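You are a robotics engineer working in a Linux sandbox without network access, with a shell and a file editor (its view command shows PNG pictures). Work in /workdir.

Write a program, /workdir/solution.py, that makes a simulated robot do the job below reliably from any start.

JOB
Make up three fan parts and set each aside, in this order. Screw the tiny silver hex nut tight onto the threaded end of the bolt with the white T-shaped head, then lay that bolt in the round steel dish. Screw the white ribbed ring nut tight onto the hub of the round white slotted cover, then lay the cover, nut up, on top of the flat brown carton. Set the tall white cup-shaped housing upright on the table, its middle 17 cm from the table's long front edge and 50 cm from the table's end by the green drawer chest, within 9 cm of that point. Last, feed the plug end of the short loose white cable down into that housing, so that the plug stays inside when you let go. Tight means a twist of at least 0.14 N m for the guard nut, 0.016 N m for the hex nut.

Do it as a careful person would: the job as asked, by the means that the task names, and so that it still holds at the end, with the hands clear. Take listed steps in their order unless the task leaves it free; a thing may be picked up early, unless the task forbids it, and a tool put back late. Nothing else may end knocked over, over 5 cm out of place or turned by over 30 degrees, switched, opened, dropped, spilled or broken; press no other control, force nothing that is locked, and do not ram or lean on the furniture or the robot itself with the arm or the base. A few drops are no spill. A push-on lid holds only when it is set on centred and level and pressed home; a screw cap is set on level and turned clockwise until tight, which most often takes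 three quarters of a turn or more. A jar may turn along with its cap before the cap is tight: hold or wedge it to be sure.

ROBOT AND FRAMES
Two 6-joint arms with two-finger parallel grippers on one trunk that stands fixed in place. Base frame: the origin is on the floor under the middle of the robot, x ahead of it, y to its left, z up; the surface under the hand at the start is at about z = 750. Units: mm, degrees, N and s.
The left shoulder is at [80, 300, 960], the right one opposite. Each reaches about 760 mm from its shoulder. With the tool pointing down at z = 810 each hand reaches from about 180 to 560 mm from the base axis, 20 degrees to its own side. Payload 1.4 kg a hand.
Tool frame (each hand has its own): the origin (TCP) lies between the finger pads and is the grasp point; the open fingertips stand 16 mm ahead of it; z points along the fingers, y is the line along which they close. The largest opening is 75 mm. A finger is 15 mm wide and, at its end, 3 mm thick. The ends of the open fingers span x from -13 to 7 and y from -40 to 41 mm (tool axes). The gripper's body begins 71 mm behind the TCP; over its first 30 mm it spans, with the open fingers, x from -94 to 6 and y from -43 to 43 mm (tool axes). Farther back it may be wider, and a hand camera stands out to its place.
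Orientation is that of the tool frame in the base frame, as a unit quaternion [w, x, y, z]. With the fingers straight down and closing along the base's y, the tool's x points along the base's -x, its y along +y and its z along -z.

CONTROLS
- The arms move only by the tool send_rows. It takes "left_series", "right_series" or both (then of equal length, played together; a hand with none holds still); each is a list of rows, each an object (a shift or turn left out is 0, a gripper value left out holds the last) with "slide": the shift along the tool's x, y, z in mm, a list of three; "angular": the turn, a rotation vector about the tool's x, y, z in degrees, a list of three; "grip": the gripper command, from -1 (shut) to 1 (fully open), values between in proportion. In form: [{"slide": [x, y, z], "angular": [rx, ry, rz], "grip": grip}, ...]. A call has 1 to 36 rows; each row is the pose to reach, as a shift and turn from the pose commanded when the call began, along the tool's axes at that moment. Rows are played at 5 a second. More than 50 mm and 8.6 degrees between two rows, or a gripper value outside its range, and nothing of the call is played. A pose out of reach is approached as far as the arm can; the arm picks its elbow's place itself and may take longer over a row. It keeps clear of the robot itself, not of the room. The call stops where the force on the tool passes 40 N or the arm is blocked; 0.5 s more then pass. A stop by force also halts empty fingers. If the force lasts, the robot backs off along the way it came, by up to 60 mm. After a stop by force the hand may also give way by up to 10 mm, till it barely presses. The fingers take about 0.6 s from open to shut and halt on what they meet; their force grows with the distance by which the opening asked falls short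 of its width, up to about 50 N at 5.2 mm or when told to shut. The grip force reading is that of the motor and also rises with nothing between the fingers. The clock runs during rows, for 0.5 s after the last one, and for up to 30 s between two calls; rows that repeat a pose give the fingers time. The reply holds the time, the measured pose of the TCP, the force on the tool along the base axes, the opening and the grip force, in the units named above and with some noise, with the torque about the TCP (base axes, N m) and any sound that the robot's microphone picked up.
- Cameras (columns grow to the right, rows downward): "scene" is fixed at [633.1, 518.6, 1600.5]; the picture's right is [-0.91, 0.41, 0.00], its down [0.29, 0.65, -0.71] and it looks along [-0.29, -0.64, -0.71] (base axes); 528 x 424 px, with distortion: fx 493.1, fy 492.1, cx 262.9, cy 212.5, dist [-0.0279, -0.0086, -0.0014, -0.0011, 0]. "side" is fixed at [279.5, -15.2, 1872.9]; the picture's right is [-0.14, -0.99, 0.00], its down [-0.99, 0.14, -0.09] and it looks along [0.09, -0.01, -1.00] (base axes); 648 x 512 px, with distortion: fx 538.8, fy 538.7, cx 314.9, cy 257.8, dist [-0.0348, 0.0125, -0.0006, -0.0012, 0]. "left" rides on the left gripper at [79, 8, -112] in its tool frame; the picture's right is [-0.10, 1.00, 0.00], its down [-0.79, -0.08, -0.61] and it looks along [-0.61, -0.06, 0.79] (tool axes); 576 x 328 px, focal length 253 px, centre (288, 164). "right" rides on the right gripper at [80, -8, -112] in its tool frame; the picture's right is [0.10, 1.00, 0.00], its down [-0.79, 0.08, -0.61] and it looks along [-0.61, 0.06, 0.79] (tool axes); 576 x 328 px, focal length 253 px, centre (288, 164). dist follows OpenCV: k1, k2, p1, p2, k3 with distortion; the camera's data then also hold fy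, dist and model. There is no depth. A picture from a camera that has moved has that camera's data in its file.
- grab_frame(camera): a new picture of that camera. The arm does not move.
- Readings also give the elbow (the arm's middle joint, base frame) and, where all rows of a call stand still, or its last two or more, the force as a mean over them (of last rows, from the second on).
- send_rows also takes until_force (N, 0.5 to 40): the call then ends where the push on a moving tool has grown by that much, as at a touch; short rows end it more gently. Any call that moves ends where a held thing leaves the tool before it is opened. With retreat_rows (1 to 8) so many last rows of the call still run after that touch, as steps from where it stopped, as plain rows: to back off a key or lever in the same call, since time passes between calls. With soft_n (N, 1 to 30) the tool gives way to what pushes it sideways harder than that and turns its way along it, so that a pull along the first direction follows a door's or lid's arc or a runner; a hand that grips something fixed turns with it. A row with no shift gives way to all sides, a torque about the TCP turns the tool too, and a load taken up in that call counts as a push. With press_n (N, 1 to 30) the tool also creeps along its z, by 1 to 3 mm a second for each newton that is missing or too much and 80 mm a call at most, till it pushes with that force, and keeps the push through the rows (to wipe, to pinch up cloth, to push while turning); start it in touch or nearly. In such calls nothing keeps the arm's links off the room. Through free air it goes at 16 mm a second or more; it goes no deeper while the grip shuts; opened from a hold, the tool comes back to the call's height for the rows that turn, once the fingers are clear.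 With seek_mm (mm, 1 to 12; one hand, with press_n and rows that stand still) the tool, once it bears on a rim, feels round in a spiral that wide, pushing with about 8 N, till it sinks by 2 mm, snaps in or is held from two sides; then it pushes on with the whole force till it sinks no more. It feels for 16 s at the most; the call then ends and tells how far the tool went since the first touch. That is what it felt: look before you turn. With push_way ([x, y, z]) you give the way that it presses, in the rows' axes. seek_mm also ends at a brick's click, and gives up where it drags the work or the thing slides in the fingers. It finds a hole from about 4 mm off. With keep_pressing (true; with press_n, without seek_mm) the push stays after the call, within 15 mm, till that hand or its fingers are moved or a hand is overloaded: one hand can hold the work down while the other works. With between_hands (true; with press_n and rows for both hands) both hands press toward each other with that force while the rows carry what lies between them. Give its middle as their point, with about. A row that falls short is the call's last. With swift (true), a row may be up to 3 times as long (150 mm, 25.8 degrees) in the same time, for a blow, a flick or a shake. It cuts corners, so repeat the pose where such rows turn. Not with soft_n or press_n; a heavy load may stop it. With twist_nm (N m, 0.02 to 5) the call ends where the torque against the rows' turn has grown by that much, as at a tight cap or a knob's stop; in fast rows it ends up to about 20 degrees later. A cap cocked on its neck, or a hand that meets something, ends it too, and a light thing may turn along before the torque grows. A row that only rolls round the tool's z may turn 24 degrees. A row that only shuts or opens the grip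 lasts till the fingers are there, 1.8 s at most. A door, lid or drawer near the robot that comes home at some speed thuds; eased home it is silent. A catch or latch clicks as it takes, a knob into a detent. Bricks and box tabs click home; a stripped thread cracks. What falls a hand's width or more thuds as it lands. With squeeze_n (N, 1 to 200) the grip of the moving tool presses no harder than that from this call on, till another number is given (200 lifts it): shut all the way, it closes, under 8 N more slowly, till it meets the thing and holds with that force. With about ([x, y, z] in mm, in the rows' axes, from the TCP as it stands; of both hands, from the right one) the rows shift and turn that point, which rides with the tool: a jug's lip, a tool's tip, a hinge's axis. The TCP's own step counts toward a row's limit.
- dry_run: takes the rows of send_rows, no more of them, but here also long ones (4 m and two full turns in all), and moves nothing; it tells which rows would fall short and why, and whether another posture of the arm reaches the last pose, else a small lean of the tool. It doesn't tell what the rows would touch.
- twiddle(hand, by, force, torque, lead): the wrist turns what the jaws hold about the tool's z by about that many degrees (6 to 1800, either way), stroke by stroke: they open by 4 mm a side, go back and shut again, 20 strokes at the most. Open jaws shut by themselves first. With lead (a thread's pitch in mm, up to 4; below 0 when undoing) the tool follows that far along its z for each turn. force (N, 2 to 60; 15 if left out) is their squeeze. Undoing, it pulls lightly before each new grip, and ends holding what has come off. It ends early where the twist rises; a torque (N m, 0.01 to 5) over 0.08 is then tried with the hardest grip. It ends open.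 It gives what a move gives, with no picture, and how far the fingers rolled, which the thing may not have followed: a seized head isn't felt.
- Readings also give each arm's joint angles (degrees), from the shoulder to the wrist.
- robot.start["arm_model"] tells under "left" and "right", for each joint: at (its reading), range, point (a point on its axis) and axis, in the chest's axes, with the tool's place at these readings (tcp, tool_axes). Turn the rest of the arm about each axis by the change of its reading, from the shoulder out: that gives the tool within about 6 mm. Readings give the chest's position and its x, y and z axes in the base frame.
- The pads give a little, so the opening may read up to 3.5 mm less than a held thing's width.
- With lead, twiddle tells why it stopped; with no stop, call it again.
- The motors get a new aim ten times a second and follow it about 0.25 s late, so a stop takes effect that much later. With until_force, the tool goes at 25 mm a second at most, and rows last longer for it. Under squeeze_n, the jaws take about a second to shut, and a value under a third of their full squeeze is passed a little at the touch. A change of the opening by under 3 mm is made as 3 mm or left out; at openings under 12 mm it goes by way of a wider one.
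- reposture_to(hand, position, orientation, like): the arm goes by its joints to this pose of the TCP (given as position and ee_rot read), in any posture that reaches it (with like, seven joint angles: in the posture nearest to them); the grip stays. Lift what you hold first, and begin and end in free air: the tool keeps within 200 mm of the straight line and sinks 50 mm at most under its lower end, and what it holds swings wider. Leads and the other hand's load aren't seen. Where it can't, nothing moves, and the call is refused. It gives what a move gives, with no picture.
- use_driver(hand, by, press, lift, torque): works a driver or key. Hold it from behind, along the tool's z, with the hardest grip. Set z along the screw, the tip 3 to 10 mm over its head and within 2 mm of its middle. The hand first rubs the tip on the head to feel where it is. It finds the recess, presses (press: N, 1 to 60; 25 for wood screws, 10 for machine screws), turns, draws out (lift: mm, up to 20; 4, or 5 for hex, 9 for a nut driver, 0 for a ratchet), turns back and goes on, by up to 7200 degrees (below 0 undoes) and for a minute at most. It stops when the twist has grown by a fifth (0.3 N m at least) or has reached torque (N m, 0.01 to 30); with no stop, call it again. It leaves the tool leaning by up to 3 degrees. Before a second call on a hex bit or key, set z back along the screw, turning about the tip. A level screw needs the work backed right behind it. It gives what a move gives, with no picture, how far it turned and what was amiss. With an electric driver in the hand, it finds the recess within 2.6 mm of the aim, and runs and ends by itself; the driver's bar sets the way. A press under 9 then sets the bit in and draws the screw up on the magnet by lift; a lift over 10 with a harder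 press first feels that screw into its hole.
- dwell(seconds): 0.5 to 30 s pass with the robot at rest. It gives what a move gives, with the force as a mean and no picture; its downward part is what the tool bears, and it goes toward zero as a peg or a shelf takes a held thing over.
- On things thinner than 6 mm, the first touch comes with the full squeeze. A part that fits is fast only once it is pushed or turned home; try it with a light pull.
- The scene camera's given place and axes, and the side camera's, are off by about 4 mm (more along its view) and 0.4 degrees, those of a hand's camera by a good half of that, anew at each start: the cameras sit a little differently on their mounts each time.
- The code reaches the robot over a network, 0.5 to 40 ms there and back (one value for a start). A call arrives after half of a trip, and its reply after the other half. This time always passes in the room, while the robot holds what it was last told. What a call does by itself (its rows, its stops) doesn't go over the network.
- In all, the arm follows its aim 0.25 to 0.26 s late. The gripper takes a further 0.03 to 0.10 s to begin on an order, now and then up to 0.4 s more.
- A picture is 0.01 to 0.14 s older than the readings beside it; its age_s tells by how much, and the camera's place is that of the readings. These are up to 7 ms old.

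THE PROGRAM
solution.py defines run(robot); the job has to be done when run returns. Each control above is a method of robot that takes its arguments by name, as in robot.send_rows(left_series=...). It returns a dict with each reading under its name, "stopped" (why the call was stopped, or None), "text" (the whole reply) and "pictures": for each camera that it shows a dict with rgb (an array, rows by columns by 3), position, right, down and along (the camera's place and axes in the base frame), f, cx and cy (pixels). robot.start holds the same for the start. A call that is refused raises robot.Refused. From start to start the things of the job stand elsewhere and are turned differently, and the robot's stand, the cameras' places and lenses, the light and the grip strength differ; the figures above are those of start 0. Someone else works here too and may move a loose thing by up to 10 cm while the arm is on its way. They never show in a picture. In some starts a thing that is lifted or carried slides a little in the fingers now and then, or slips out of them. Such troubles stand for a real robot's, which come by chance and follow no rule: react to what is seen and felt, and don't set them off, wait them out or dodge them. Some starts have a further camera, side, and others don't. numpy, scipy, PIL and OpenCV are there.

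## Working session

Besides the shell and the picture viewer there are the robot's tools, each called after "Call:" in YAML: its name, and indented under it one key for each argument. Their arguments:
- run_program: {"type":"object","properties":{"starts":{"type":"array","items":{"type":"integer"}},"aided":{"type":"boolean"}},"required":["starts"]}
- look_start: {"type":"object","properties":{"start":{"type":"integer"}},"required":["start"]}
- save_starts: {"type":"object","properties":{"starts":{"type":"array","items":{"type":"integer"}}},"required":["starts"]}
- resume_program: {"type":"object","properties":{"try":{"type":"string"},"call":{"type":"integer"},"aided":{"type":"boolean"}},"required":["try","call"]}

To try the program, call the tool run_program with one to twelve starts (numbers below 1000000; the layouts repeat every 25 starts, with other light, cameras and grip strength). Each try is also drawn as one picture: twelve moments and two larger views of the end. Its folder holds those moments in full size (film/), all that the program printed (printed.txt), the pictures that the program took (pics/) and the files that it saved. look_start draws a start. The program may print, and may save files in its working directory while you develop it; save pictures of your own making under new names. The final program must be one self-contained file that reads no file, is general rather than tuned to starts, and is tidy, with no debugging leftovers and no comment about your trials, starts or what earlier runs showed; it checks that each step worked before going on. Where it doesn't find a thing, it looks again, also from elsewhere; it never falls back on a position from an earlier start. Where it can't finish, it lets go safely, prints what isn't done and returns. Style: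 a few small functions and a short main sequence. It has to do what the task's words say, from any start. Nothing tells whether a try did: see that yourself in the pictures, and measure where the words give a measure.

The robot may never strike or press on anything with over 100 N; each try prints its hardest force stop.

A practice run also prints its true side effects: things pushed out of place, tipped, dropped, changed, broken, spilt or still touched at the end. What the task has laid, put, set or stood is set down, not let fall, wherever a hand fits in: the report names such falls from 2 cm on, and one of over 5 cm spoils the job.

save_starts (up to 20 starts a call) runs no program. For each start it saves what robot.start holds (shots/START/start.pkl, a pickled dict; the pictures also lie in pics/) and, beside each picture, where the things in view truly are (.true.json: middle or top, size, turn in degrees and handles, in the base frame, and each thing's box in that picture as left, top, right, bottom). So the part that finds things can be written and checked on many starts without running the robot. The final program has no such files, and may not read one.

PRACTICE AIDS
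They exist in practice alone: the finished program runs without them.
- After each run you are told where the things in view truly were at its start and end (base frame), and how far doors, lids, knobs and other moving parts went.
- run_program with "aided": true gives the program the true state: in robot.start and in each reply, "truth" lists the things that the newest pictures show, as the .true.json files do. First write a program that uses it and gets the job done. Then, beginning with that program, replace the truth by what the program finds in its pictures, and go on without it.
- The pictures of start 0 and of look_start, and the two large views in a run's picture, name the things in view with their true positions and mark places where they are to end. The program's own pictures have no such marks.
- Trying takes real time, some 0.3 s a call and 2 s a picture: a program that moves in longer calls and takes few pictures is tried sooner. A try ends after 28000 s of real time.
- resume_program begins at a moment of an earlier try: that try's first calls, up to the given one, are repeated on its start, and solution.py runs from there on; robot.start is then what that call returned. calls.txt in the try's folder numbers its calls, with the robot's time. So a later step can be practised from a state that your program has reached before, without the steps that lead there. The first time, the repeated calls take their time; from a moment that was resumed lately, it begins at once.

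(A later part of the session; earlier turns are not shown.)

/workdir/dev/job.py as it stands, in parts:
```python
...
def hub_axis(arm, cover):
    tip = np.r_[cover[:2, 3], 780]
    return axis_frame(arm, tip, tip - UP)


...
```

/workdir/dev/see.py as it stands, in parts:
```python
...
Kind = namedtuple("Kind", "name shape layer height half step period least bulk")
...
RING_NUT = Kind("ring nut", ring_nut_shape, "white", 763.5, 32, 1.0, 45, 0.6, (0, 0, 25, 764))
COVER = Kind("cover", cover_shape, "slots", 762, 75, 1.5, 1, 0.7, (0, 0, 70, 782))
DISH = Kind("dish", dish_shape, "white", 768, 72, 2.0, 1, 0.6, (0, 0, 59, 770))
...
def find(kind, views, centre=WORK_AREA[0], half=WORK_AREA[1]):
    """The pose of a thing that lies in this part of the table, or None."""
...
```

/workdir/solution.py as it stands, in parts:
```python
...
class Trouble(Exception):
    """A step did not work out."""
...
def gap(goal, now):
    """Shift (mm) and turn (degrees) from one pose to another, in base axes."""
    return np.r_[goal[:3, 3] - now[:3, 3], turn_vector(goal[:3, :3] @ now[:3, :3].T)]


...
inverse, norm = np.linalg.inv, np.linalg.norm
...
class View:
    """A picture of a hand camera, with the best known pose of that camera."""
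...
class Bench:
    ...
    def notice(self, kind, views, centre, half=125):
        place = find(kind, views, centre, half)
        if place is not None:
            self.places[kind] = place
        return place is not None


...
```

```bash
cd /workdir/dev; cat move.py
```

```text
# ---------------------------------------------------------------- the bench and the things on it

# x, y (for the left arm), z, yaw, lean ahead, lean aside
SURVEY = [(300, 300, 965, 0, 0, 0), (250, 330, 965, -85, 0, 0), (330, 130, 965, -90, 0, 10), (260, 110, 965, -10, 0, 0),
          (340, 160, 965, 60, 0, -10), (430, 140, 965, 10, 15, -15), (420, 330, 965, -80, 0, 20), (200, 150, 965, -40, 0, 10),
          (280, 200, 920, -25, 0, 35), (250, 130, 920, -40, 0, -35), (400, 60, 965, -120, 0, 50), (400, 60, 965, 45, 0, -50),
          (220, 100, 955, -60, -15, 0), (400, 200, 1040, -15, 25, 0)]


def park(arm):
    rest = pose([230, arm.side * 420, 965], downward(arm.side * 30))
    if norm(gap(rest, arm.tool)) > 25:
        arm.travel(rest)


def survey_views(arm, stations, picture):
    views = []
    for x, y, z, yaw, ahead, aside in stations:
        frame = pose([x, arm.side * y, z], downward(arm.side * yaw, ahead, arm.side * aside))
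        if arm.solve(frame) is not None:
            arm.travel(frame)
            views.append(picture(arm))
    park(arm)
    return views


class Bench:
    """The two arms, the table's edges, and the places where the things were last seen."""

    def __init__(self, robot):
        self.robot, self.places, self.front, self.end, self.cable = robot, {}, 0, None, np.zeros((0, 3))
        self.hex_turned = self.ring_turned = None  # degrees since the thread caught
        self.arms = self.left, self.right = Arm(self, "left"), Arm(self, "right")

    def survey(self):
        for arm in self.arms:
            arm.glide(shifted(arm.tool, 80 * UP))
            arm.travel(pose([480, arm.side * 300, 1000], downward(0, 60)))
            sight_fingers(arm)
            park(arm)
        views = survey_views(self.right, SURVEY, View) + survey_views(self.left, SURVEY, View)
        self.grain = calibrate(self.arms, views)
        self.front, self.end = table_corner(views)
        log('edges', self.front, self.end)  #DEV
        for kind in (BOLT, HEX_NUT, RING_NUT, COVER, DISH, HOUSING, CARTON, PLUG):
            place = find(kind, views)
            if place is not None:
                self.places[kind] = place
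        if PLUG in self.places:
            self.cable = follow_cable(views, self.places[PLUG], self.front)

    def room(self, points):
        """How far points are from the table and the things on it."""
        distances = [points[:, 2] - TABLE]
        for kind, place in self.places.items():
            above = points[:, 2] - (kind.bulk[3] + place[2, 3] - kind.height)
            distances.append(np.hypot(beside(kind, place, points), np.maximum(above, 0)))
        return np.min(distances, 0)

    def spots(self, kind, wish, margin=20):
        """Free places on the table for a thing, the nearest to a wished one first."""
        points = level_grid(wish[:2], 240, 20, kind.height).reshape(-1, 3)
        room = [beside(other, place, points) for other, place in self.places.items() if other is not kind]
        room += [points[:, 0] - self.front] + [norm((points - point)[:, :2], axis=1) for point in self.cable]
        points = points[np.min(room, 0) > kind.bulk[2] + margin]
        return points[np.argsort(norm(points[:, :2] - wish[:2], axis=1))]

    def place_of(self, kind):
        """Where a thing was last seen; if it is lost, the free arms search the whole table."""
        for arm in (self.right, self.left):
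            if kind not in self.places and not arm.load:
                park(arm.other)
                self.notice(kind, survey_views(arm, SURVEY[:8] + SURVEY[-1:], located_view), *WORK_AREA)
        if kind not in self.places:
            raise Trouble(f"the {kind.name} is not to be found")
        return self.places[kind]

    def notice(self, kind, views, centre, half=125):
        place = find(kind, views, centre, half)
        if place is not None:
            self.places[kind] = place
        return place is not None


def beside(kind, place, points):
    """How far points are from a thing, seen from above."""
    (x, y, _), (length, width, radius, _) = abs(apply(inverse(place), points)).T, kind.bulk
    return np.maximum(np.hypot(np.maximum(x - length, 0), np.maximum(y - width, 0)) - radius, 0)


def first_clear(arm, frames, heights=(0,), whole=False, least=6):
    """The first of these poses which the arm can take, at each height above it, without touching anything."""
    for frame in frames:
        postures = (arm.solve(shifted(frame, height * UP)) for height in heights)
        if all(angles is not None and arm.clearance(angles, whole) > least for angles in postures):
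            return frame
    return None


def look_from(arm, point, swerve=0, distance=150):
    """A picture taken with the fingers pointing at a place."""
    frames = (pose(point, downward(arm.outward(pose(point)) + swerve, lean)) @ pose([0.27 * back, 0, -back])
              for lean in range(-10, 71, 10) for back in (distance, distance + 60))
    frame = first_clear(arm, frames, whole=True, least=30)
    if frame is None:
        return []
    arm.travel(frame)
    return [located_view(arm)]


def look_at(arm, kind):
    """Look where a thing is now: from one side, from more sides, and at last all over the table."""
    bench, views = arm.bench, []
    point = bench.place_of(kind)[:3, 3]
    for swerve in (0, 45, -45):
        views += look_from(arm, point, swerve, 260 if kind is CARTON else 150)
        if views and bench.notice(kind, views, point):
            return bench.places[kind]
    del bench.places[kind]
    return bench.place_of(kind)


# ---------------------------------------------------------------- picking up and setting down

# height of the pads, opening before, least and most opening when held, step between the yaws that suit
Grip = namedtuple("Grip", "height opening least most step")
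GRIPS = {BOLT: Grip(758, 52, 28, 36, 180), HEX_NUT: Grip(752, 26, 8, 12.5, 60), RING_NUT: Grip(759, 70, 38, 52, 22.5),
         COVER: Grip(779, 72, 20, 52, 15), HOUSING: Grip(878, 44, 1.2, 12, 10)}
PAD = np.array([2.5, 0, 10])
HOVER = 60
Load = namedtuple("Load", "kind held grasp bulk")


def grasps(arm, kind, place, lean):
    """Tool poses that grip a thing, the handiest first."""
    grip, yaw, outward = GRIPS[kind], bearing(place[:3, 0]), arm.outward(place)
    yaws = wrapped(np.arange(0, 360, grip.step) + yaw + 30 * (kind is HEX_NUT) - outward) + outward
    for way in sorted(yaws, key=lambda way: abs(way - outward))[:7]:
        point = np.r_[place[:2, 3], grip.height + place[2, 3] - kind.height]
        if kind is not HOUSING:
            yield pose(point, downward(way, lean)) @ pose(-PAD)
        for side in (90, -90) if kind is HOUSING else ():
            if 55 < abs(wrapped(way + side - yaw)) < 130:  # plain wall, away from the bulge and the notch
                yield pose(point + 58 * heading(way + side), downward(way, lean)) @ pose(-PAD)


def releases(arm, place, grasp, target):
    """Tool poses that set a thing, gripped so, down at a point."""
    for swerve in (0, 25, -25, 50, -50, 80, -80, 105, -105):
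        spin = arm.outward(pose(target)) + swerve - bearing(-grasp[:3, 0])
        yield pose(target, turn([0, 0, spin])) @ pose(-place[:3, 3]) @ grasp


def upright_grasp(arm, kind, place):
    return first_clear(arm, grasps(arm, kind, place, 0), (HOVER, -8))


def land(arm, grasp, tolerance):
    """Come down onto a grasp; where the joints' friction leaves the hand beside it, do so again with an offset."""
    offset = -1.5 * heading(arm.outward(grasp))
    arm.glide(shifted(grasp, 15 * UP), 15)
    for _ in range(3):
        arm.settle(shifted(grasp, offset + 7 * UP), tolerance / 2, 2)
        arm.glide(shifted(grasp, offset - 5 * UP), 3)
        miss = gap(grasp, arm.tool)[:3]
        log('landed', miss)  #DEV
        if norm(miss[:2]) < tolerance:
            break
        offset = offset + miss * [0.7, 0.7, 0]


def approach(bench, kind, plan):
    """Hover over the pose that the plan gives for a thing's place, till a close look confirms that place.

    The plan returns an arm, a pose and whatever else; so does this, with the pose corrected."""
    for _ in range(6):
        before = bench.place_of(kind)
        arm, frame, *rest = plan(before)
        park(arm.other)
        arm.travel(shifted(frame, HOVER * UP), None if arm.load else 75)
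        if not bench.notice(kind, [located_view(arm)], before[:3, 3]):
            look_at(arm, kind)
            continue
        place = bench.places[kind]
        spin = wrapped(bearing(place[:3, 0]) - bearing(before[:3, 0])) if kind in (BOLT, PLUG) else 0
        if norm(place[:3, 3] - before[:3, 3]) < 10 and abs(spin) < 12:
            return arm, pose(place[:3, 3], turn([0, 0, spin])) @ pose(-before[:3, 3]) @ frame, *rest
        if kind is HOUSING:
            look_at(arm, kind)
    raise Trouble(f"the {kind.name} does not keep its place")


def pick_up(arm, kind, grasp):
    """Grip a thing, which the fingers centre between them, and lift it."""
    grip, place = GRIPS[kind], arm.bench.places[kind]
    arm.grip(grip.opening)
    land(arm, grasp, 2.5 if kind is HEX_NUT else 4)
    arm.grip(0, squeeze_n=200)
    log('holding', kind.name, arm.opening)  #DEV
    if not grip.least < arm.opening < grip.most:
        raise Trouble(f"the fingers missed the {kind.name}")
    held = inverse(arm.tool) @ place
    held[1, 3] *= kind is HOUSING
    outline = [np.r_[(place[:3, 3] + kind.bulk[2] * heading(way))[:2], z] for way in range(0, 360, 30) for z in (TABLE, kind.bulk[3])]
    arm.load = Load(kind, held, arm.tool, np.c_[apply(inverse(arm.tool), outline), np.zeros(len(outline))])
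    del arm.bench.places[kind]
    if kind is RING_NUT:
        held[0, 3] = seen_in_hand(arm, kind, [View(arm)])[0]
    arm.glide(shifted(grasp, HOVER * UP), 12)


def seen_in_hand(arm, kind, views):
    """Where pictures show the middle of a held thing, in the tool's axes."""
    for view in views:
        view.camera, view.clear = arm.load.grasp @ arm.mount, np.ones_like(view.clear)
    place = find(kind._replace(least=kind.least / 2), views, (arm.load.grasp @ arm.load.held)[:3, 3], 6 * kind.step + 2)
    if place is None:
        raise Trouble(f"the {kind.name} is not to be seen between the fingers")
    return apply(inverse(arm.load.grasp), place[:3, 3])


def lay_down(arm, release):
    """From above, lower what the hand holds until it rests, let go and lift the hand clear."""
    kind, rest = arm.load.kind, release @ arm.load.held
    arm.glide(shifted(release, 14 * UP), 12)
    arm.glide(shifted(release, -8 * UP), 3)
    log('set down', kind.name, gap(release, arm.tool), arm.force)  #DEV
    arm.glide(shifted(release, -2 * UP))
    arm.bench.places[kind], arm.load = pose(rest[:3, 3], turn([0, 0, bearing(rest[:3, 0])])), None
    arm.grip(min(arm.opening + 20, 75))
    arm.glide(shifted(release, HOVER * UP), 12)


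def set_down(arm, release):
    arm.travel(shifted(release, HOVER * UP))
    lay_down(arm, release)


def find_release(arm, place, grasp, targets, suits):
    frames = (frame for target in targets for frame in releases(arm, place, grasp, target))
    return first_clear(arm, (frame for frame in frames if suits(frame @ inverse(grasp) @ place)), (HOVER, -8))


def put_aside(arm, wish=None):
    """Set what the hand holds down on a free spot, by default near where it came from."""
    if arm.load:
        kind, held, grasp, _ = arm.load
        spots = arm.bench.spots(kind, grasp[:3, 3] if wish is None else wish)[:60:4]
        release = find_release(arm, grasp @ held, grasp, spots, lambda place: True)
        set_down(arm, grasp if release is None else release)


def move(bench, kind, targets, suits=lambda place: True):
    """Take a thing to one of the targets, with either hand, as upright as the reach allows."""
    def plan(place):
        arms = sorted((arm for arm in bench.arms if not arm.load), key=lambda arm: norm(place[:3, 3] - arm.points[0]))
        for lean, arm in product(range(0, 56 if kind is HOUSING else 36, 11), arms):
            grasp = first_clear(arm, grasps(arm, kind, place, lean), (HOVER, -8))
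            release = None if grasp is None else find_release(arm, place, grasp, targets, suits)
            if release is not None:
                return arm, grasp, release
        raise Unreachable(f"no arm can move the {kind.name} there")
    arm, grasp, release = approach(bench, kind, plan)
    pick_up(arm, kind, grasp)
    set_down(arm, shifted(release, (arm.load.grasp - grasp)[2, 3] * UP))
    return arm


def bring_near(arm, kind, suits):
    """Move a thing to the nearest free spot at which it suits this arm."""
    bench, place = arm.bench, arm.bench.place_of(kind)
    wish = arm.points[0] + min(norm(place[:2, 3] - arm.points[0, :2]), 400) * heading(arm.outward(place))
    handy = pose(axes=turn([0, 0, arm.outward(place)]))
    spots = (spot for spot in bench.spots(kind, wish) if suits(shifted(handy, spot)))
    move(bench, kind, list(islice(spots, 0, 12, 4)), suits)


def take(arm, kind):
    """Pick a thing up with the fingers straight down; bring it within reach first if need be."""
    def plan(place):
        grasp = upright_grasp(arm, kind, place)
        if grasp is None:
            raise Unreachable(f"the {kind.name} is out of the {arm.name} arm's reach")
        return arm, grasp
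    try:
        _, grasp = approach(arm.bench, kind, plan)
    except Unreachable:
        bring_near(arm, kind, lambda place: upright_grasp(arm, kind, place) is not None)
        _, grasp = approach(arm.bench, kind, plan)
    pick_up(arm, kind, grasp)
```

```bash
cd /workdir/dev; cat job.py; cat x1.py; cat wrap.py; cat build.py
```

```text
# ---------------------------------------------------------------- the hex nut and the bolt

SHANK = np.array([[36, 0, -8], [9, 0, -5.2]])  # its tip, and its root near the head, in the lying bolt's axes
NUT_PADS = np.array([2.5, 0, 11])              # where the nut's lower face is between the fingers while it is run down
FIRST_ROLL, LAST_ROLL = -80, 100


def axis_frame(arm, tip, root):
    """A frame at the tip of a thread, z into it, turned so that the arm can roll far both ways."""
    z, x = (root - tip) / norm(root - tip), -heading(arm.outward(pose(tip)))
    y = np.cross(z, x) / norm(np.cross(z, x))
    return pose(tip, np.c_[np.cross(y, z), y, z])


def on_axis(axis, point, height, roll):
    """The tool pose that puts one of its points on a thread's axis, at a height above the tip."""
    return axis @ pose([0, 0, -height], turn([0, 0, roll])) @ pose(-np.asarray(point))


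def can_roll(arm, axis, heights):
    frames = [on_axis(axis, NUT_PADS, height, roll) for height in heights for roll in range(FIRST_ROLL, LAST_ROLL + 1, 45)]
    return all(first_clear(arm, [frame], least=12) is not None for frame in frames)


def roll_to(arm, axis, point, height, start, end):
    rolls = np.linspace(start, end, int(abs(end - start) / 8) + 2)[1:]
    arm.play(arm.trace([on_axis(axis, point, height, roll) for roll in rolls]))


def present_bolt(bench):
    """Hold the bolt, shank up, where the right hand can work on it."""
    left, right = bench.arms
    for inward, y, z, lean in product((70, 40, 0), (-120, -150, -180), (870, 890), (80, 72)):
        point = np.array([bench.front + inward, y, z])
        frame = pose(point, downward(left.outward(pose(point)), lean))
        axis = axis_frame(right, *apply(frame @ left.load.held, SHANK))
        if first_clear(left, [frame], (0, -15), least=12) is not None and can_roll(right, axis, (40, -15)):
            log('station', point, lean)  #DEV
            left.travel(frame)
            return left.settle(frame, 5, 1)
    raise Trouble("there is no room to put the nut on")


def sight_shank(bench, point):
    """Find the shank's axis from several sides, and the views that it took."""
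    left, right = bench.arms
    ends, views = apply(left.tool @ left.load.held, SHANK), []
    for roll in (100, 50, -50, 0):
        right.travel(on_axis(axis_frame(right, *ends), point, 32, roll))
        views.append(View(right))
    pixels = np.array([shank_pixels(view, ends) for view in views])
    tip, root = (crossing(views, pixels[:, end], [1, 1, 1, 4]) for end in (0, 1))
    log('shank', tip - ends[0], norm(tip - root), np.degrees((root - tip) / norm(root - tip) - (ends[1] - ends[0]) / 27.1), [v.pixels(tip) - p[0] for v, p in zip(views, pixels)])  #DEV
    if norm(tip - ends[0]) > 20 or not 20 < norm(tip - root) < 36:
        raise Trouble("the bolt's shank is not where it should be")
    return inverse(left.tool) @ axis_frame(right, tip, root), views


def start_hex_nut(bench):
    """Set the nut on the shank, turn it back and then on, and pull to feel that it has caught."""
    left, right = bench.arms
    shank, views = sight_shank(bench, [2.5, 0, 16])
    nut = seen_in_hand(right, NUT_FACE, views) * [1, 0, 1] + [0, 0, 5]
    axis = left.tool @ shank
    def apart():
        return -apply(inverse(left.tool @ shank) @ right.tool, nut)[2]
    right.settle(on_axis(axis, nut, 7, 0), 1.0)
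    log('nut', nut, right.load.held[:3, 3], apply(inverse(left.tool @ shank) @ right.tool, nut))  #DEV
    right.glide(on_axis(axis, nut, -9, 0), 2.5)
    log('pressed', apply(inverse(left.tool @ shank) @ right.tool, nut), tr('hex nut'), tr('wing bolt'))  #DEV
    roll_to(right, axis, nut, -9, 0, FIRST_ROLL)
    roll_to(right, axis, nut, -9, FIRST_ROLL, LAST_ROLL)
    pressed = apart()
    log('turned', apply(inverse(left.tool @ shank) @ right.tool, nut), tr('hex nut'), tr('wing bolt'))  #DEV
    right.glide(on_axis(axis, nut, 14, LAST_ROLL), 3)
    log('pulled', apply(inverse(left.tool @ shank) @ right.tool, nut), tr('hex nut'), tr('wing bolt'))  #DEV
    if apart() - pressed > 5:
        right.glide(on_axis(axis, nut, 32, LAST_ROLL), 10)
        raise Trouble("the hex nut did not catch")
    right.glide(on_axis(axis, nut, -3, LAST_ROLL), 3)
    right.load, bench.hex_turned = None, 0
    return shank


def run_hex_nut_down(bench, shank):
    """Turn the nut on by half turns. Once it is tight it stays behind, and its corners prise the fingers apart."""
    left, right = bench.arms
    for _ in range(20):
        right.grip(25)
        axis, height = left.tool @ shank, -1 - min(bench.hex_turned / 360, 6)
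        roll_to(right, axis, NUT_PADS, height, LAST_ROLL, FIRST_ROLL)
        right.play(right.wiggle(right.angles_at(right.aim), 0.8, 4))
        right.grip(0, squeeze_n=25)
        log('regrip', bench.hex_turned, right.opening, apply(inverse(left.tool @ shank) @ right.tool, NUT_PADS), tr('hex nut'), tr('wing bolt'))  #DEV
        if not 7.5 < right.opening < 13:
            raise Trouble("the fingers missed the hex nut on the bolt")
        step, narrowest = 180 if bench.hex_turned < 1400 else 20, right.opening
        for roll in range(FIRST_ROLL, LAST_ROLL, step):
            roll_to(right, axis, NUT_PADS, height, roll, roll + step)
            bench.hex_turned, narrowest = bench.hex_turned + step, min(narrowest, right.opening)
            if step < 180: log('  ', bench.hex_turned, right.opening, round(right.moment @ axis[:3, 2], 2), tr('hex nut'))  #DEV
            if step < 180 and right.opening > narrowest + 0.45:
                return
    raise Trouble("the hex nut does not get tight")


def fit_hex_nut(bench):
    left, right = bench.arms
    take(left, BOLT)
    if bench.hex_turned is None:
        take(right, HEX_NUT)
    park(right)
    present_bolt(bench)
    if bench.hex_turned is None:
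        shank = start_hex_nut(bench)
    else:
        shank = sight_shank(bench, NUT_PADS)[0]
        right.travel(on_axis(left.tool @ shank, NUT_PADS, 25, LAST_ROLL), 25)
        right.glide(on_axis(left.tool @ shank, NUT_PADS, 0, LAST_ROLL), 5)
    run_hex_nut_down(bench, shank)
    back_off(right)
    View(left)  #DEV
    log('done', tr('hex nut'), tr('wing bolt'))  #DEV


def back_off(arm):
    """Open the fingers and draw the hand back."""
    arm.grip(min(arm.opening + 22, 75))
    here = arm.true_pose(arm.angles_at(arm.aim))
    ways = [here @ pose([0, 0, -50]), shifted(here, 50 * UP), here @ pose([0, 0, -25]), here]
    arm.glide(next((frame for frame in ways if arm.solve(frame, arm.angles, 0.4) is not None), here), 12)


def lay_bolt_in_dish(bench):
    left, right = bench.arms
    far = [norm(bench.place_of(DISH)[:2, 3] - arm.points[0, :2]) for arm in bench.arms]
    arm = left if far[0] < max(670, far[1]) else right
    if not arm.load:
        park(arm)
        put_aside(arm.other, np.array([bench.front + 60, -60]))
        take(arm, BOLT)
    lowest = np.vstack([apply(arm.load.held, list(product((-5, 7, 36), (0,), (-11, 1)))), [[7, 0, 16], [-2, 0, 16]]])
    def release(dish, lean, swerve):
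        yaw = arm.outward(dish) + swerve
        axes = downward(yaw, lean)
        middle = axes @ apply(arm.load.held, [14, 0, -6]) + (6 + lean / 5) * heading(yaw)
        return pose(np.r_[(dish[:3, 3] - middle)[:2], TABLE + 9 - (lowest @ axes[2]).min()], axes)
    def plan(dish):
        frames = (release(dish, lean, swerve) for lean in range(0, 56, 5) for swerve in (0, 20, -20))
        frame = first_clear(arm, frames, (HOVER, -8), least=3)
        if frame is None:
            raise Unreachable("the dish is out of reach")
        return arm, frame
    lay_down(*approach(bench, DISH, plan))
    del bench.places[BOLT]
    look_at(arm, DISH)


# ---------------------------------------------------------------- the ring nut and the cover

def hub_axis(arm, cover):
    tip = np.r_[cover[:2, 3], 780]
    return axis_frame(arm, tip, tip - UP)


def workable(arm, cover):
    return can_roll(arm, hub_axis(arm, cover), (50, -35))


def over_hub(arm, point, roll):
    """Hover over the cover with a point of the tool on the hub's axis. Returns that axis."""
    def plan(cover):
        if not workable(arm, cover):
            raise Unreachable("there is no room to turn the ring nut")
        return arm, on_axis(hub_axis(arm, cover), point, -12, roll)
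    approach(arm.bench, COVER, plan)
    return hub_axis(arm, arm.bench.places[COVER])


def start_ring_nut(bench):
    """Set the nut on the hub, give it half a turn, and lift it to see that the cover comes along."""
    arm = bench.right
    nut = apply(arm.load.held, [0, 0, TABLE - RING_NUT.height])
    axis = over_hub(arm, nut, FIRST_ROLL)
    def st(t): log(t, apply(inverse(axis) @ arm.tool, nut), arm.force, round(arm.moment[2], 2), tr('guard nut'), tr('front cover'))  #DEV
    arm.settle(on_axis(axis, nut, 8, FIRST_ROLL), 1.2)
    st('above')  #DEV
    arm.settle(on_axis(axis, nut, -7, FIRST_ROLL), tries=1)
    st('on')  #DEV
    arm.glide(on_axis(axis, nut, -16, FIRST_ROLL), 4)
    roll_to(arm, axis, nut, -16, FIRST_ROLL, LAST_ROLL)
    st('turned')  #DEV
    arm.glide(on_axis(axis, nut, -5, LAST_ROLL), 6)
    resting = View(arm)
    arm.glide(on_axis(axis, nut, 22, LAST_ROLL), 6)
    lifted = View(arm)
    st('lifted')  #DEV
    lifted.camera = resting.camera
    covers = [find(COVER._replace(least=0.4), [view], axis[:3, 3], 30) for view in (resting, lifted)]
    if covers[0] is None or covers[1] is None or norm(gap(*covers)) > 4:
        arm.glide(on_axis(axis, nut, 45, LAST_ROLL), 10)
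        raise Trouble("the ring nut did not catch")
    arm.glide(on_axis(axis, nut, -10, LAST_ROLL), 4)
    arm.load, bench.ring_turned = None, 0


def press_down(arm, axis, height, force):
    """Push on the gripped nut with about this force. Returns the height that it took to aim at."""
    idle = arm.force[2]
    for depth in range(14, 40, 5):
        arm.glide(on_axis(axis, PAD, height - depth, FIRST_ROLL), 5)
        if arm.force[2] - idle > force:
            break
    return height - depth


def run_ring_nut_down(bench):
    """Turn the nut on by half turns, pressing so that the table holds the cover, until the twist is well over tight."""
    arm = bench.right
    for _ in range(10):
        arm.grip(72)
        axis, height = hub_axis(arm, bench.places[COVER]), 4 - min(bench.ring_turned / 120, 5)
        roll_to(arm, axis, PAD, height + 4, LAST_ROLL, FIRST_ROLL - 8)
        roll_to(arm, axis, PAD, height + 4, FIRST_ROLL - 8, FIRST_ROLL)
        idle = arm.moment[2]
        if not bench.notice(COVER, [View(arm)], axis[:3, 3], 30):
            raise Trouble("the cover is not under the hand")
        axis = hub_axis(arm, bench.places[COVER])
        arm.settle(on_axis(axis, PAD, height, FIRST_ROLL), tries=1)
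        arm.grip(0, squeeze_n=200)
        log('regrip', bench.ring_turned, arm.opening, idle, apply(inverse(axis) @ arm.tool, PAD), tr('guard nut'), tr('front cover'))  #DEV
        if not 38 < arm.opening < 52:
            raise Trouble("the fingers missed the ring nut on the hub")
        pressed, twists = press_down(arm, axis, height, 11 if bench.ring_turned < 500 else 18), [0]
        for roll in range(FIRST_ROLL, LAST_ROLL, 30):
            roll_to(arm, axis, PAD, pressed, roll, roll + 30)
            bench.ring_turned += 30
            twists.append(arm.moment[2] - idle)
            log('   ', bench.ring_turned, round(twists[-1], 2), pressed, arm.force, tr('guard nut'), tr('front cover'))  #DEV
            if min(twists[-2:]) > 0.21:
                return arm.glide(on_axis(axis, PAD, height, roll + 30), 8)
        arm.glide(on_axis(axis, PAD, height, LAST_ROLL), 8)
    raise Trouble("the ring nut does not get tight")


def fit_ring_nut(bench):
    arm = bench.right
    park(bench.left)
    look_at(arm, HOUSING)
    if not workable(arm, look_at(arm, COVER)):
        bring_near(arm, COVER, lambda cover: workable(arm, cover))
    if bench.ring_turned is None:
        take(arm, RING_NUT)
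        start_ring_nut(bench)
    else:
        arm.glide(on_axis(over_hub(arm, PAD, LAST_ROLL), PAD, 8, LAST_ROLL), 10)
    run_ring_nut_down(bench)
    back_off(arm)


def lay_cover_on_carton(bench):
    park(bench.right)
    carton = look_at(bench.left, CARTON)
    targets = [apply(carton, [x, 0, COVER.height - TABLE]) for x in (0, -30, 30, -55, 55)]
    try:
        arm = move(bench, COVER, targets)
    except Unreachable:
        move(bench, COVER, bench.spots(COVER, np.array([bench.front + 90, 0]))[:12:4])
        arm = move(bench, COVER, targets)
    views = look_from(arm, bench.places[COVER][:3, 3])
    cover = find(COVER._replace(height=targets[0][2]), views, targets[0], 120)
    if cover is None or beside(CARTON, carton, cover[None, :3, 3] + [[0, 30, 0], [0, -30, 0]]).max() > 0:
        bench.places[COVER][2, 3] = COVER.height
        raise Trouble("the cover is not on the carton")


# ---------------------------------------------------------------- the housing and the cable

def stand_housing(bench):
    goal = np.array([bench.front + 170, bench.end - 500])
    park(bench.left)
    look_at(bench.right, HOUSING)
    spots = [spot for spot in bench.spots(HOUSING, goal, 8) if norm(spot[:2] - goal) < 62]
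    arm = move(bench, HOUSING, spots[::3] or [np.r_[goal, HOUSING.height]])
    if norm(look_at(arm, HOUSING)[:2, 3] - goal) > 75:
        raise Trouble("the housing does not stand at its place")
def cable_test(b):
    R=b.right
    look_at(R,PLUG);V=look_from(R,b.cable[len(b.cable)//2],0,200)+look_from(R,b.cable[len(b.cable)//2],-50,200);b.notice(PLUG,V,b.places[PLUG][:3,3]);c=follow_cable(V,b.places[PLUG],b.front);log(len(c),c[-1])
    k=len(c)-4;way=bearing(c[k-2]-c[k+2]);p=np.r_[c[k,:2],753]
    ws=sorted(wrapped(np.array([way,way+180])-R.outward(pose(p))),key=abs);log(ws,wrapped(way-R.outward(pose(p))))
    g=first_clear(R,(pose(p,downward(R.outward(pose(p))+w,l))@pose(-PAD) for l in(0,12,24) for w in ws),(60,-8))
    R.travel(shifted(g,60*UP),30);View(R);land(R,g,3);R.grip(0,squeeze_n=200);log('cable',R.opening);View(R)
    def st(t):View(R);b.robot.grab_frame(camera='scene');log(t,R.tool[:3,3],R.opening,tr('cable plug'),tr('white cable'))
    R.glide(shifted(g,60*UP),10);st(60)
    for l,z in((0,930),(45,1030),(80,1100)):
        R.travel(pose([330,-330,z],downward(0,l)));R.grip(0);st(l)
    R.travel(pose([330,-330,1100],downward(0,80)@turn([0,0,100])));R.grip(0);st('roll')
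def run(robot):
    b=Bench(robot);b.survey();n=layout();log('layout',n)
    if n in(2,12,3):
        fit_ring_nut(b);lay_cover_on_carton(b);log(tr('front cover'),tr('guard nut'));stand_housing(b);log(tr('motor cowl'));cable_test(b)
    elif n in(10,5):cable_test(b)
    else:
        fit_hex_nut(b);lay_bolt_in_dish(b);log(tr('hex nut'),tr('wing bolt'),tr('steel screw dish'))

# ---- development wrapper: record / replay
import pickle, os, time, zlib, sys
np.set_printoptions(precision=2, suppress=True, linewidth=170)
class Rec:
    def __init__(s, robot, replay=None, upto=0):
        s.robot=robot; s.calls=[]; s.old=None; s.upto=upto; s.n=0
        s.Refused=getattr(robot,'Refused',Exception)
        if replay:
            s.start,s.old=pickle.load(open(replay,'rb'))
        else: s.start=robot.start
        s.last=s.start; s.truth={}
    def __getattr__(s,name):
        def call(**kw):
            if s.old is not None and s.n<s.upto:
                n,k,d=s.old[s.n]
                assert n==name,('replay diverged',s.n,n,name)
            else:
                if s.robot is None: raise SystemExit('end of replay')
                d=getattr(s.robot,name)(**kw)
            s.n+=1; s.calls.append((name,kw,d))
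            if 'time' in d: s.last=d
            for t in d.get('truth',[]) or []: s.truth[t['name']]=t
            return d
        return call
    def save(s): pickle.dump((s.start,s.calls),open('rec.pkl','wb'))
OUT=None; REC=None
def log(*a):
    print(f'[{REC.n} {REC.last["time"]:.0f}s]',*a,file=OUT,flush=True)
def tr(name):
    t=REC.truth.get(name)
    return None if t is None else (t.get('centre',t.get('top')),t.get('yaw'),t.get('tilt'))
COVERS=[[343.0, -184.0], [359.0, -120.0], [346.0, -174.0], [350.0, -72.0], [351.0, -208.0], [401.0, -139.0], [485.0, -273.0], [327.0, -238.0], [439.0, -122.0], [410.0, -181.0], [313.0, -215.0], [388.0, -142.0], [482.0, -225.0], [361.0, -186.0], [390.0, -73.0], [439.0, -209.0], [387.0, -105.0], [289.0, -118.0], [356.0, -192.0], [408.0, -130.0], [407.0, -111.0], [479.0, -155.0], [280.0, -222.0], [381.0, -221.0], [315.0, -144.0]]
def layout():
    c=[t['centre'][:2] for t in REC.start['truth'] if t['name']=='front cover'][0];return int(norm(np.subtract(COVERS,c),axis=1).argmin())
_main=run
def run(robot):
    global OUT,REC
    OUT=open('out.txt','w') if robot is not None else sys.stdout
    REC=Rec(robot,*REPLAY)
    try: _main(REC)
    except Exception:
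        import traceback;log(traceback.format_exc()[-1500:])
    finally:
        if robot is not None: REC.save()
import sys
# build.py part1,part2 [run upto]
parts=sys.argv[1].split(',')
rep=(f'/workdir/runs/{sys.argv[2]}/rec.pkl',int(sys.argv[3])) if len(sys.argv)>2 else ()
src='\n\n'.join(open(f'/workdir/dev/{p}.py').read() for p in parts)+f'\nREPLAY={rep!r}\n'+open('/workdir/dev/wrap.py').read()
open('/workdir/solution.py','w').write(src)
```

```bash
cd /workdir/dev; cat pics.py; cat calls.py; cat off.py; cat t11.py; cat t18.py; ls /workdir/runs | tail -5; nproc
```

```text
"pics.py run:call[,call..] ... [crop=x0,y0,x1,y1] [zoom=2] [cols=3] [g=0.7]  -> v/a.png ; negative numbers count pictures from the end; a-b ranges"
from off import *
import cv2,numpy as np
o=dict(a.split('=') for a in sys.argv[1:] if '=' in a);ims=[];lab=[]
for a in sys.argv[1:]:
    if '=' in a: continue
    run,sel=a.split(':');start,calls=pickle.load(open(f'/workdir/runs/{run}/rec.pkl','rb'))
    P=[(i+1,k['camera'],d['pictures'][k['camera']]['rgb']) for i,(n,k,d) in enumerate(calls) if n=='grab_frame']
    if 'cam' in o:P=[p for p in P if p[1] in o['cam']]
    S=[]
    for t in sel.split(','):
        if t[0]=='-':S+=P[int(t):]
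        elif '-' in t:lo,hi=map(int,t.split('-'));S+=[p for p in P if lo<=p[0]<=hi]
        else:S+=[p for p in P if p[0]==int(t)]
    for i,c,im in S:
        im=np.asarray(im,np.uint8)[:,:,::-1]
        if 'crop' in o:x0,y0,x1,y1=map(int,o['crop'].split(','));im=im[y0:y1,x0:x1]
        z=float(o.get('zoom',1));im=cv2.resize(im,None,fx=z,fy=z,interpolation=cv2.INTER_CUBIC if z>1 else cv2.INTER_AREA)
        ims.append(np.uint8(255*(im/255)**float(o.get('g',1))));lab.append(f'{run[9:]}:{i}{c[0]}')
cv2.imwrite('/workdir/v/a.png',mont(ims,min(len(ims),int(o.get('cols',3))),lab))
from off import *
import numpy as np
np.set_printoptions(precision=1,suppress=True,linewidth=200)
run,a,b=sys.argv[1],int(sys.argv[2]),int(sys.argv[3])
st,calls=pickle.load(open(f'/workdir/runs/{run}/rec.pkl','rb'))
for i,(n,k,d) in enumerate(calls[a-1:b],a):
    if n=='send_rows':
        h='left' if 'left_series' in k else 'right'
        print(i,h[0],len(k[h+'_series']),d['time'],np.array(d[h+'_position']),np.array(d[h+'_joint angles']),np.array(d[h+'_ft_force']),d[h+'_grip_width'],d['stopped'] or '',[x for x in d['text'].split('\n') if ':' not in x or 'sound' in x])
    else:print(i,n,k)
"offline helpers"
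import pickle,types,sys,time,os
sys.path.append('/workdir');from mont import mont
def load(parts):
    g={'log':print}
    exec('\n'.join(open(f'/workdir/dev/{p}.py').read() for p in parts.split(',')),g);g['np'].set_printoptions(precision=2,suppress=True,linewidth=170);return g
def replay_views(g,run,upto=None):
    start,calls=pickle.load(open(f'/workdir/runs/{run}/rec.pkl','rb'))
    r=types.SimpleNamespace(start=start);b=types.SimpleNamespace(robot=r,front=0);A={n:g['Arm'](b,n) for n in('left','right')};V=[];T={}
    for t in start.get('truth',[]):T[t['name']]=t
    for i,(name,kw,d) in enumerate(calls[:upto]):
        for t in d.get('truth',[]):T[t['name']]=t
        if 'time' in d:
            for a in A.values():a.note(d)
        if name=='grab_frame' and kw['camera'] in A:
            r.grab_frame=lambda camera:d;v=g['View'](A[kw['camera']]);v.truth=dict(T);v.call=i;v.opening=v.arm.opening;V.append(v)
    return A,V
def survey(g,run):
    A,V=replay_views(g,run,38 if run<'01' else 78);V=V if run<'01' else V[6:]
    e,cams,G=pickle.load(open(f'/workdir/dev/cal_{run}.pkl','rb'))
    for v,c in zip(V,cams):v.camera=c
    return A,V
RUNS=['007_start0','007_start3','007_start6','007_start7','007_start19','007_start34']
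RUNS2=['021_start0','021_start5','021_start10','021_start23']
import json,glob,numpy as np
for s in range(25):
    T={}
    for f in glob.glob(f'../shots/{s}/pics/*.true.json'):
        d=json.load(open(f));d=d if isinstance(d,list) else d.get('things',d)
        for t in d:T[t['name']]=t
    c=lambda n:np.array(T[n].get('centre',T[n].get('top'))[:2]) if n in T else np.array([np.nan]*2)
    o=c('flat carton')-[350,190]
    f=lambda n:'%4.0f,%4.0f'%tuple(c(n)-o)
    D=lambda n,sd:'%3.0f'%np.linalg.norm(c(n)-[60,300*sd])
    print('%2d'%s,'o %3.0f,%3.0f'%tuple(o),'| dish',f('steel screw dish'),D('steel screw dish',1),D('steel screw dish',-1),'| cowl',f('motor cowl'),D('motor cowl',-1),'| cov',f('front cover'),D('front cover',1),D('front cover',-1),'| ring',f('guard nut'),'| plug',f('cable plug'),'cab',f('white cable'))
print(T['flat carton'],T['motor cowl'],T.keys())
from off import *
g=load('core,see,move,job');globals().update(g)
A,V=replay_views(g,'022_start2');
for v in V:
    if v.call+1 in(78,80,92,94,96,100,107,115,123,131):
        T=v.camera@inverse(v.arm.mount)
        if v.call+1 in(92,94,96,100):
            pts=[np.r_[24*heading(a)[:2],z] for a in range(0,360,30) for z in(5,19)];cv2.fillConvexPoly(v.clear,cv2.convexHull(np.int32(v.pixels(pts,v.arm.mount))),0)
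        print(v.call+1,end=' ');find(COVER,[v],[346,-170],40)
022_start14
022_start15
022_start2
022_start4
022_start6
2
```

```bash
cd /workdir/dev; python3 - <<'E'
s=open('see.py').read()
s=s.replace('COVER = Kind("cover", cover_shape, "slots", 762, 75, 1.5, 1, 0.7,','COVER = Kind("cover", cover_shape, "slots", 762, 75, 1.5, 1, 0.62,')
open('see.py','w').write(s)
s=open('job.py').read()
s=s.replace('''        if not bench.notice(COVER, [View(arm)], axis[:3, 3], 30):
            raise Trouble("the cover is not under the hand")
        axis = hub_axis(arm, bench.places[COVER])
''','''        bench.places[COVER] = cover_below(View(arm), axis)
        axis = hub_axis(arm, bench.places[COVER])
''')
s=s.replace('''    covers = [find(COVER._replace(least=0.4), [view], axis[:3, 3], 30) for view in (resting, lifted)]
    if covers[0] is None or covers[1] is None or norm(gap(*covers)) > 4:
''','''    if norm(gap(cover_below(resting, axis), cover_below(lifted, axis))) > 4:
''')
s=s.replace('''def start_ring_nut(bench):''','''def cover_below(view, axis):
    cover = find(COVER._replace(least=0.4), [view], axis[:3, 3], 30)
    if cover is None:
        raise Trouble("the cover is not under the hand")
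    return cover


def start_ring_nut(bench):''')
open('job.py','w').write(s)
E
python3 build.py core,see,move,job,x1; python3 -c "import ast;ast.parse(open('/workdir/solution.py').read())"
```

```text
(no output)
```

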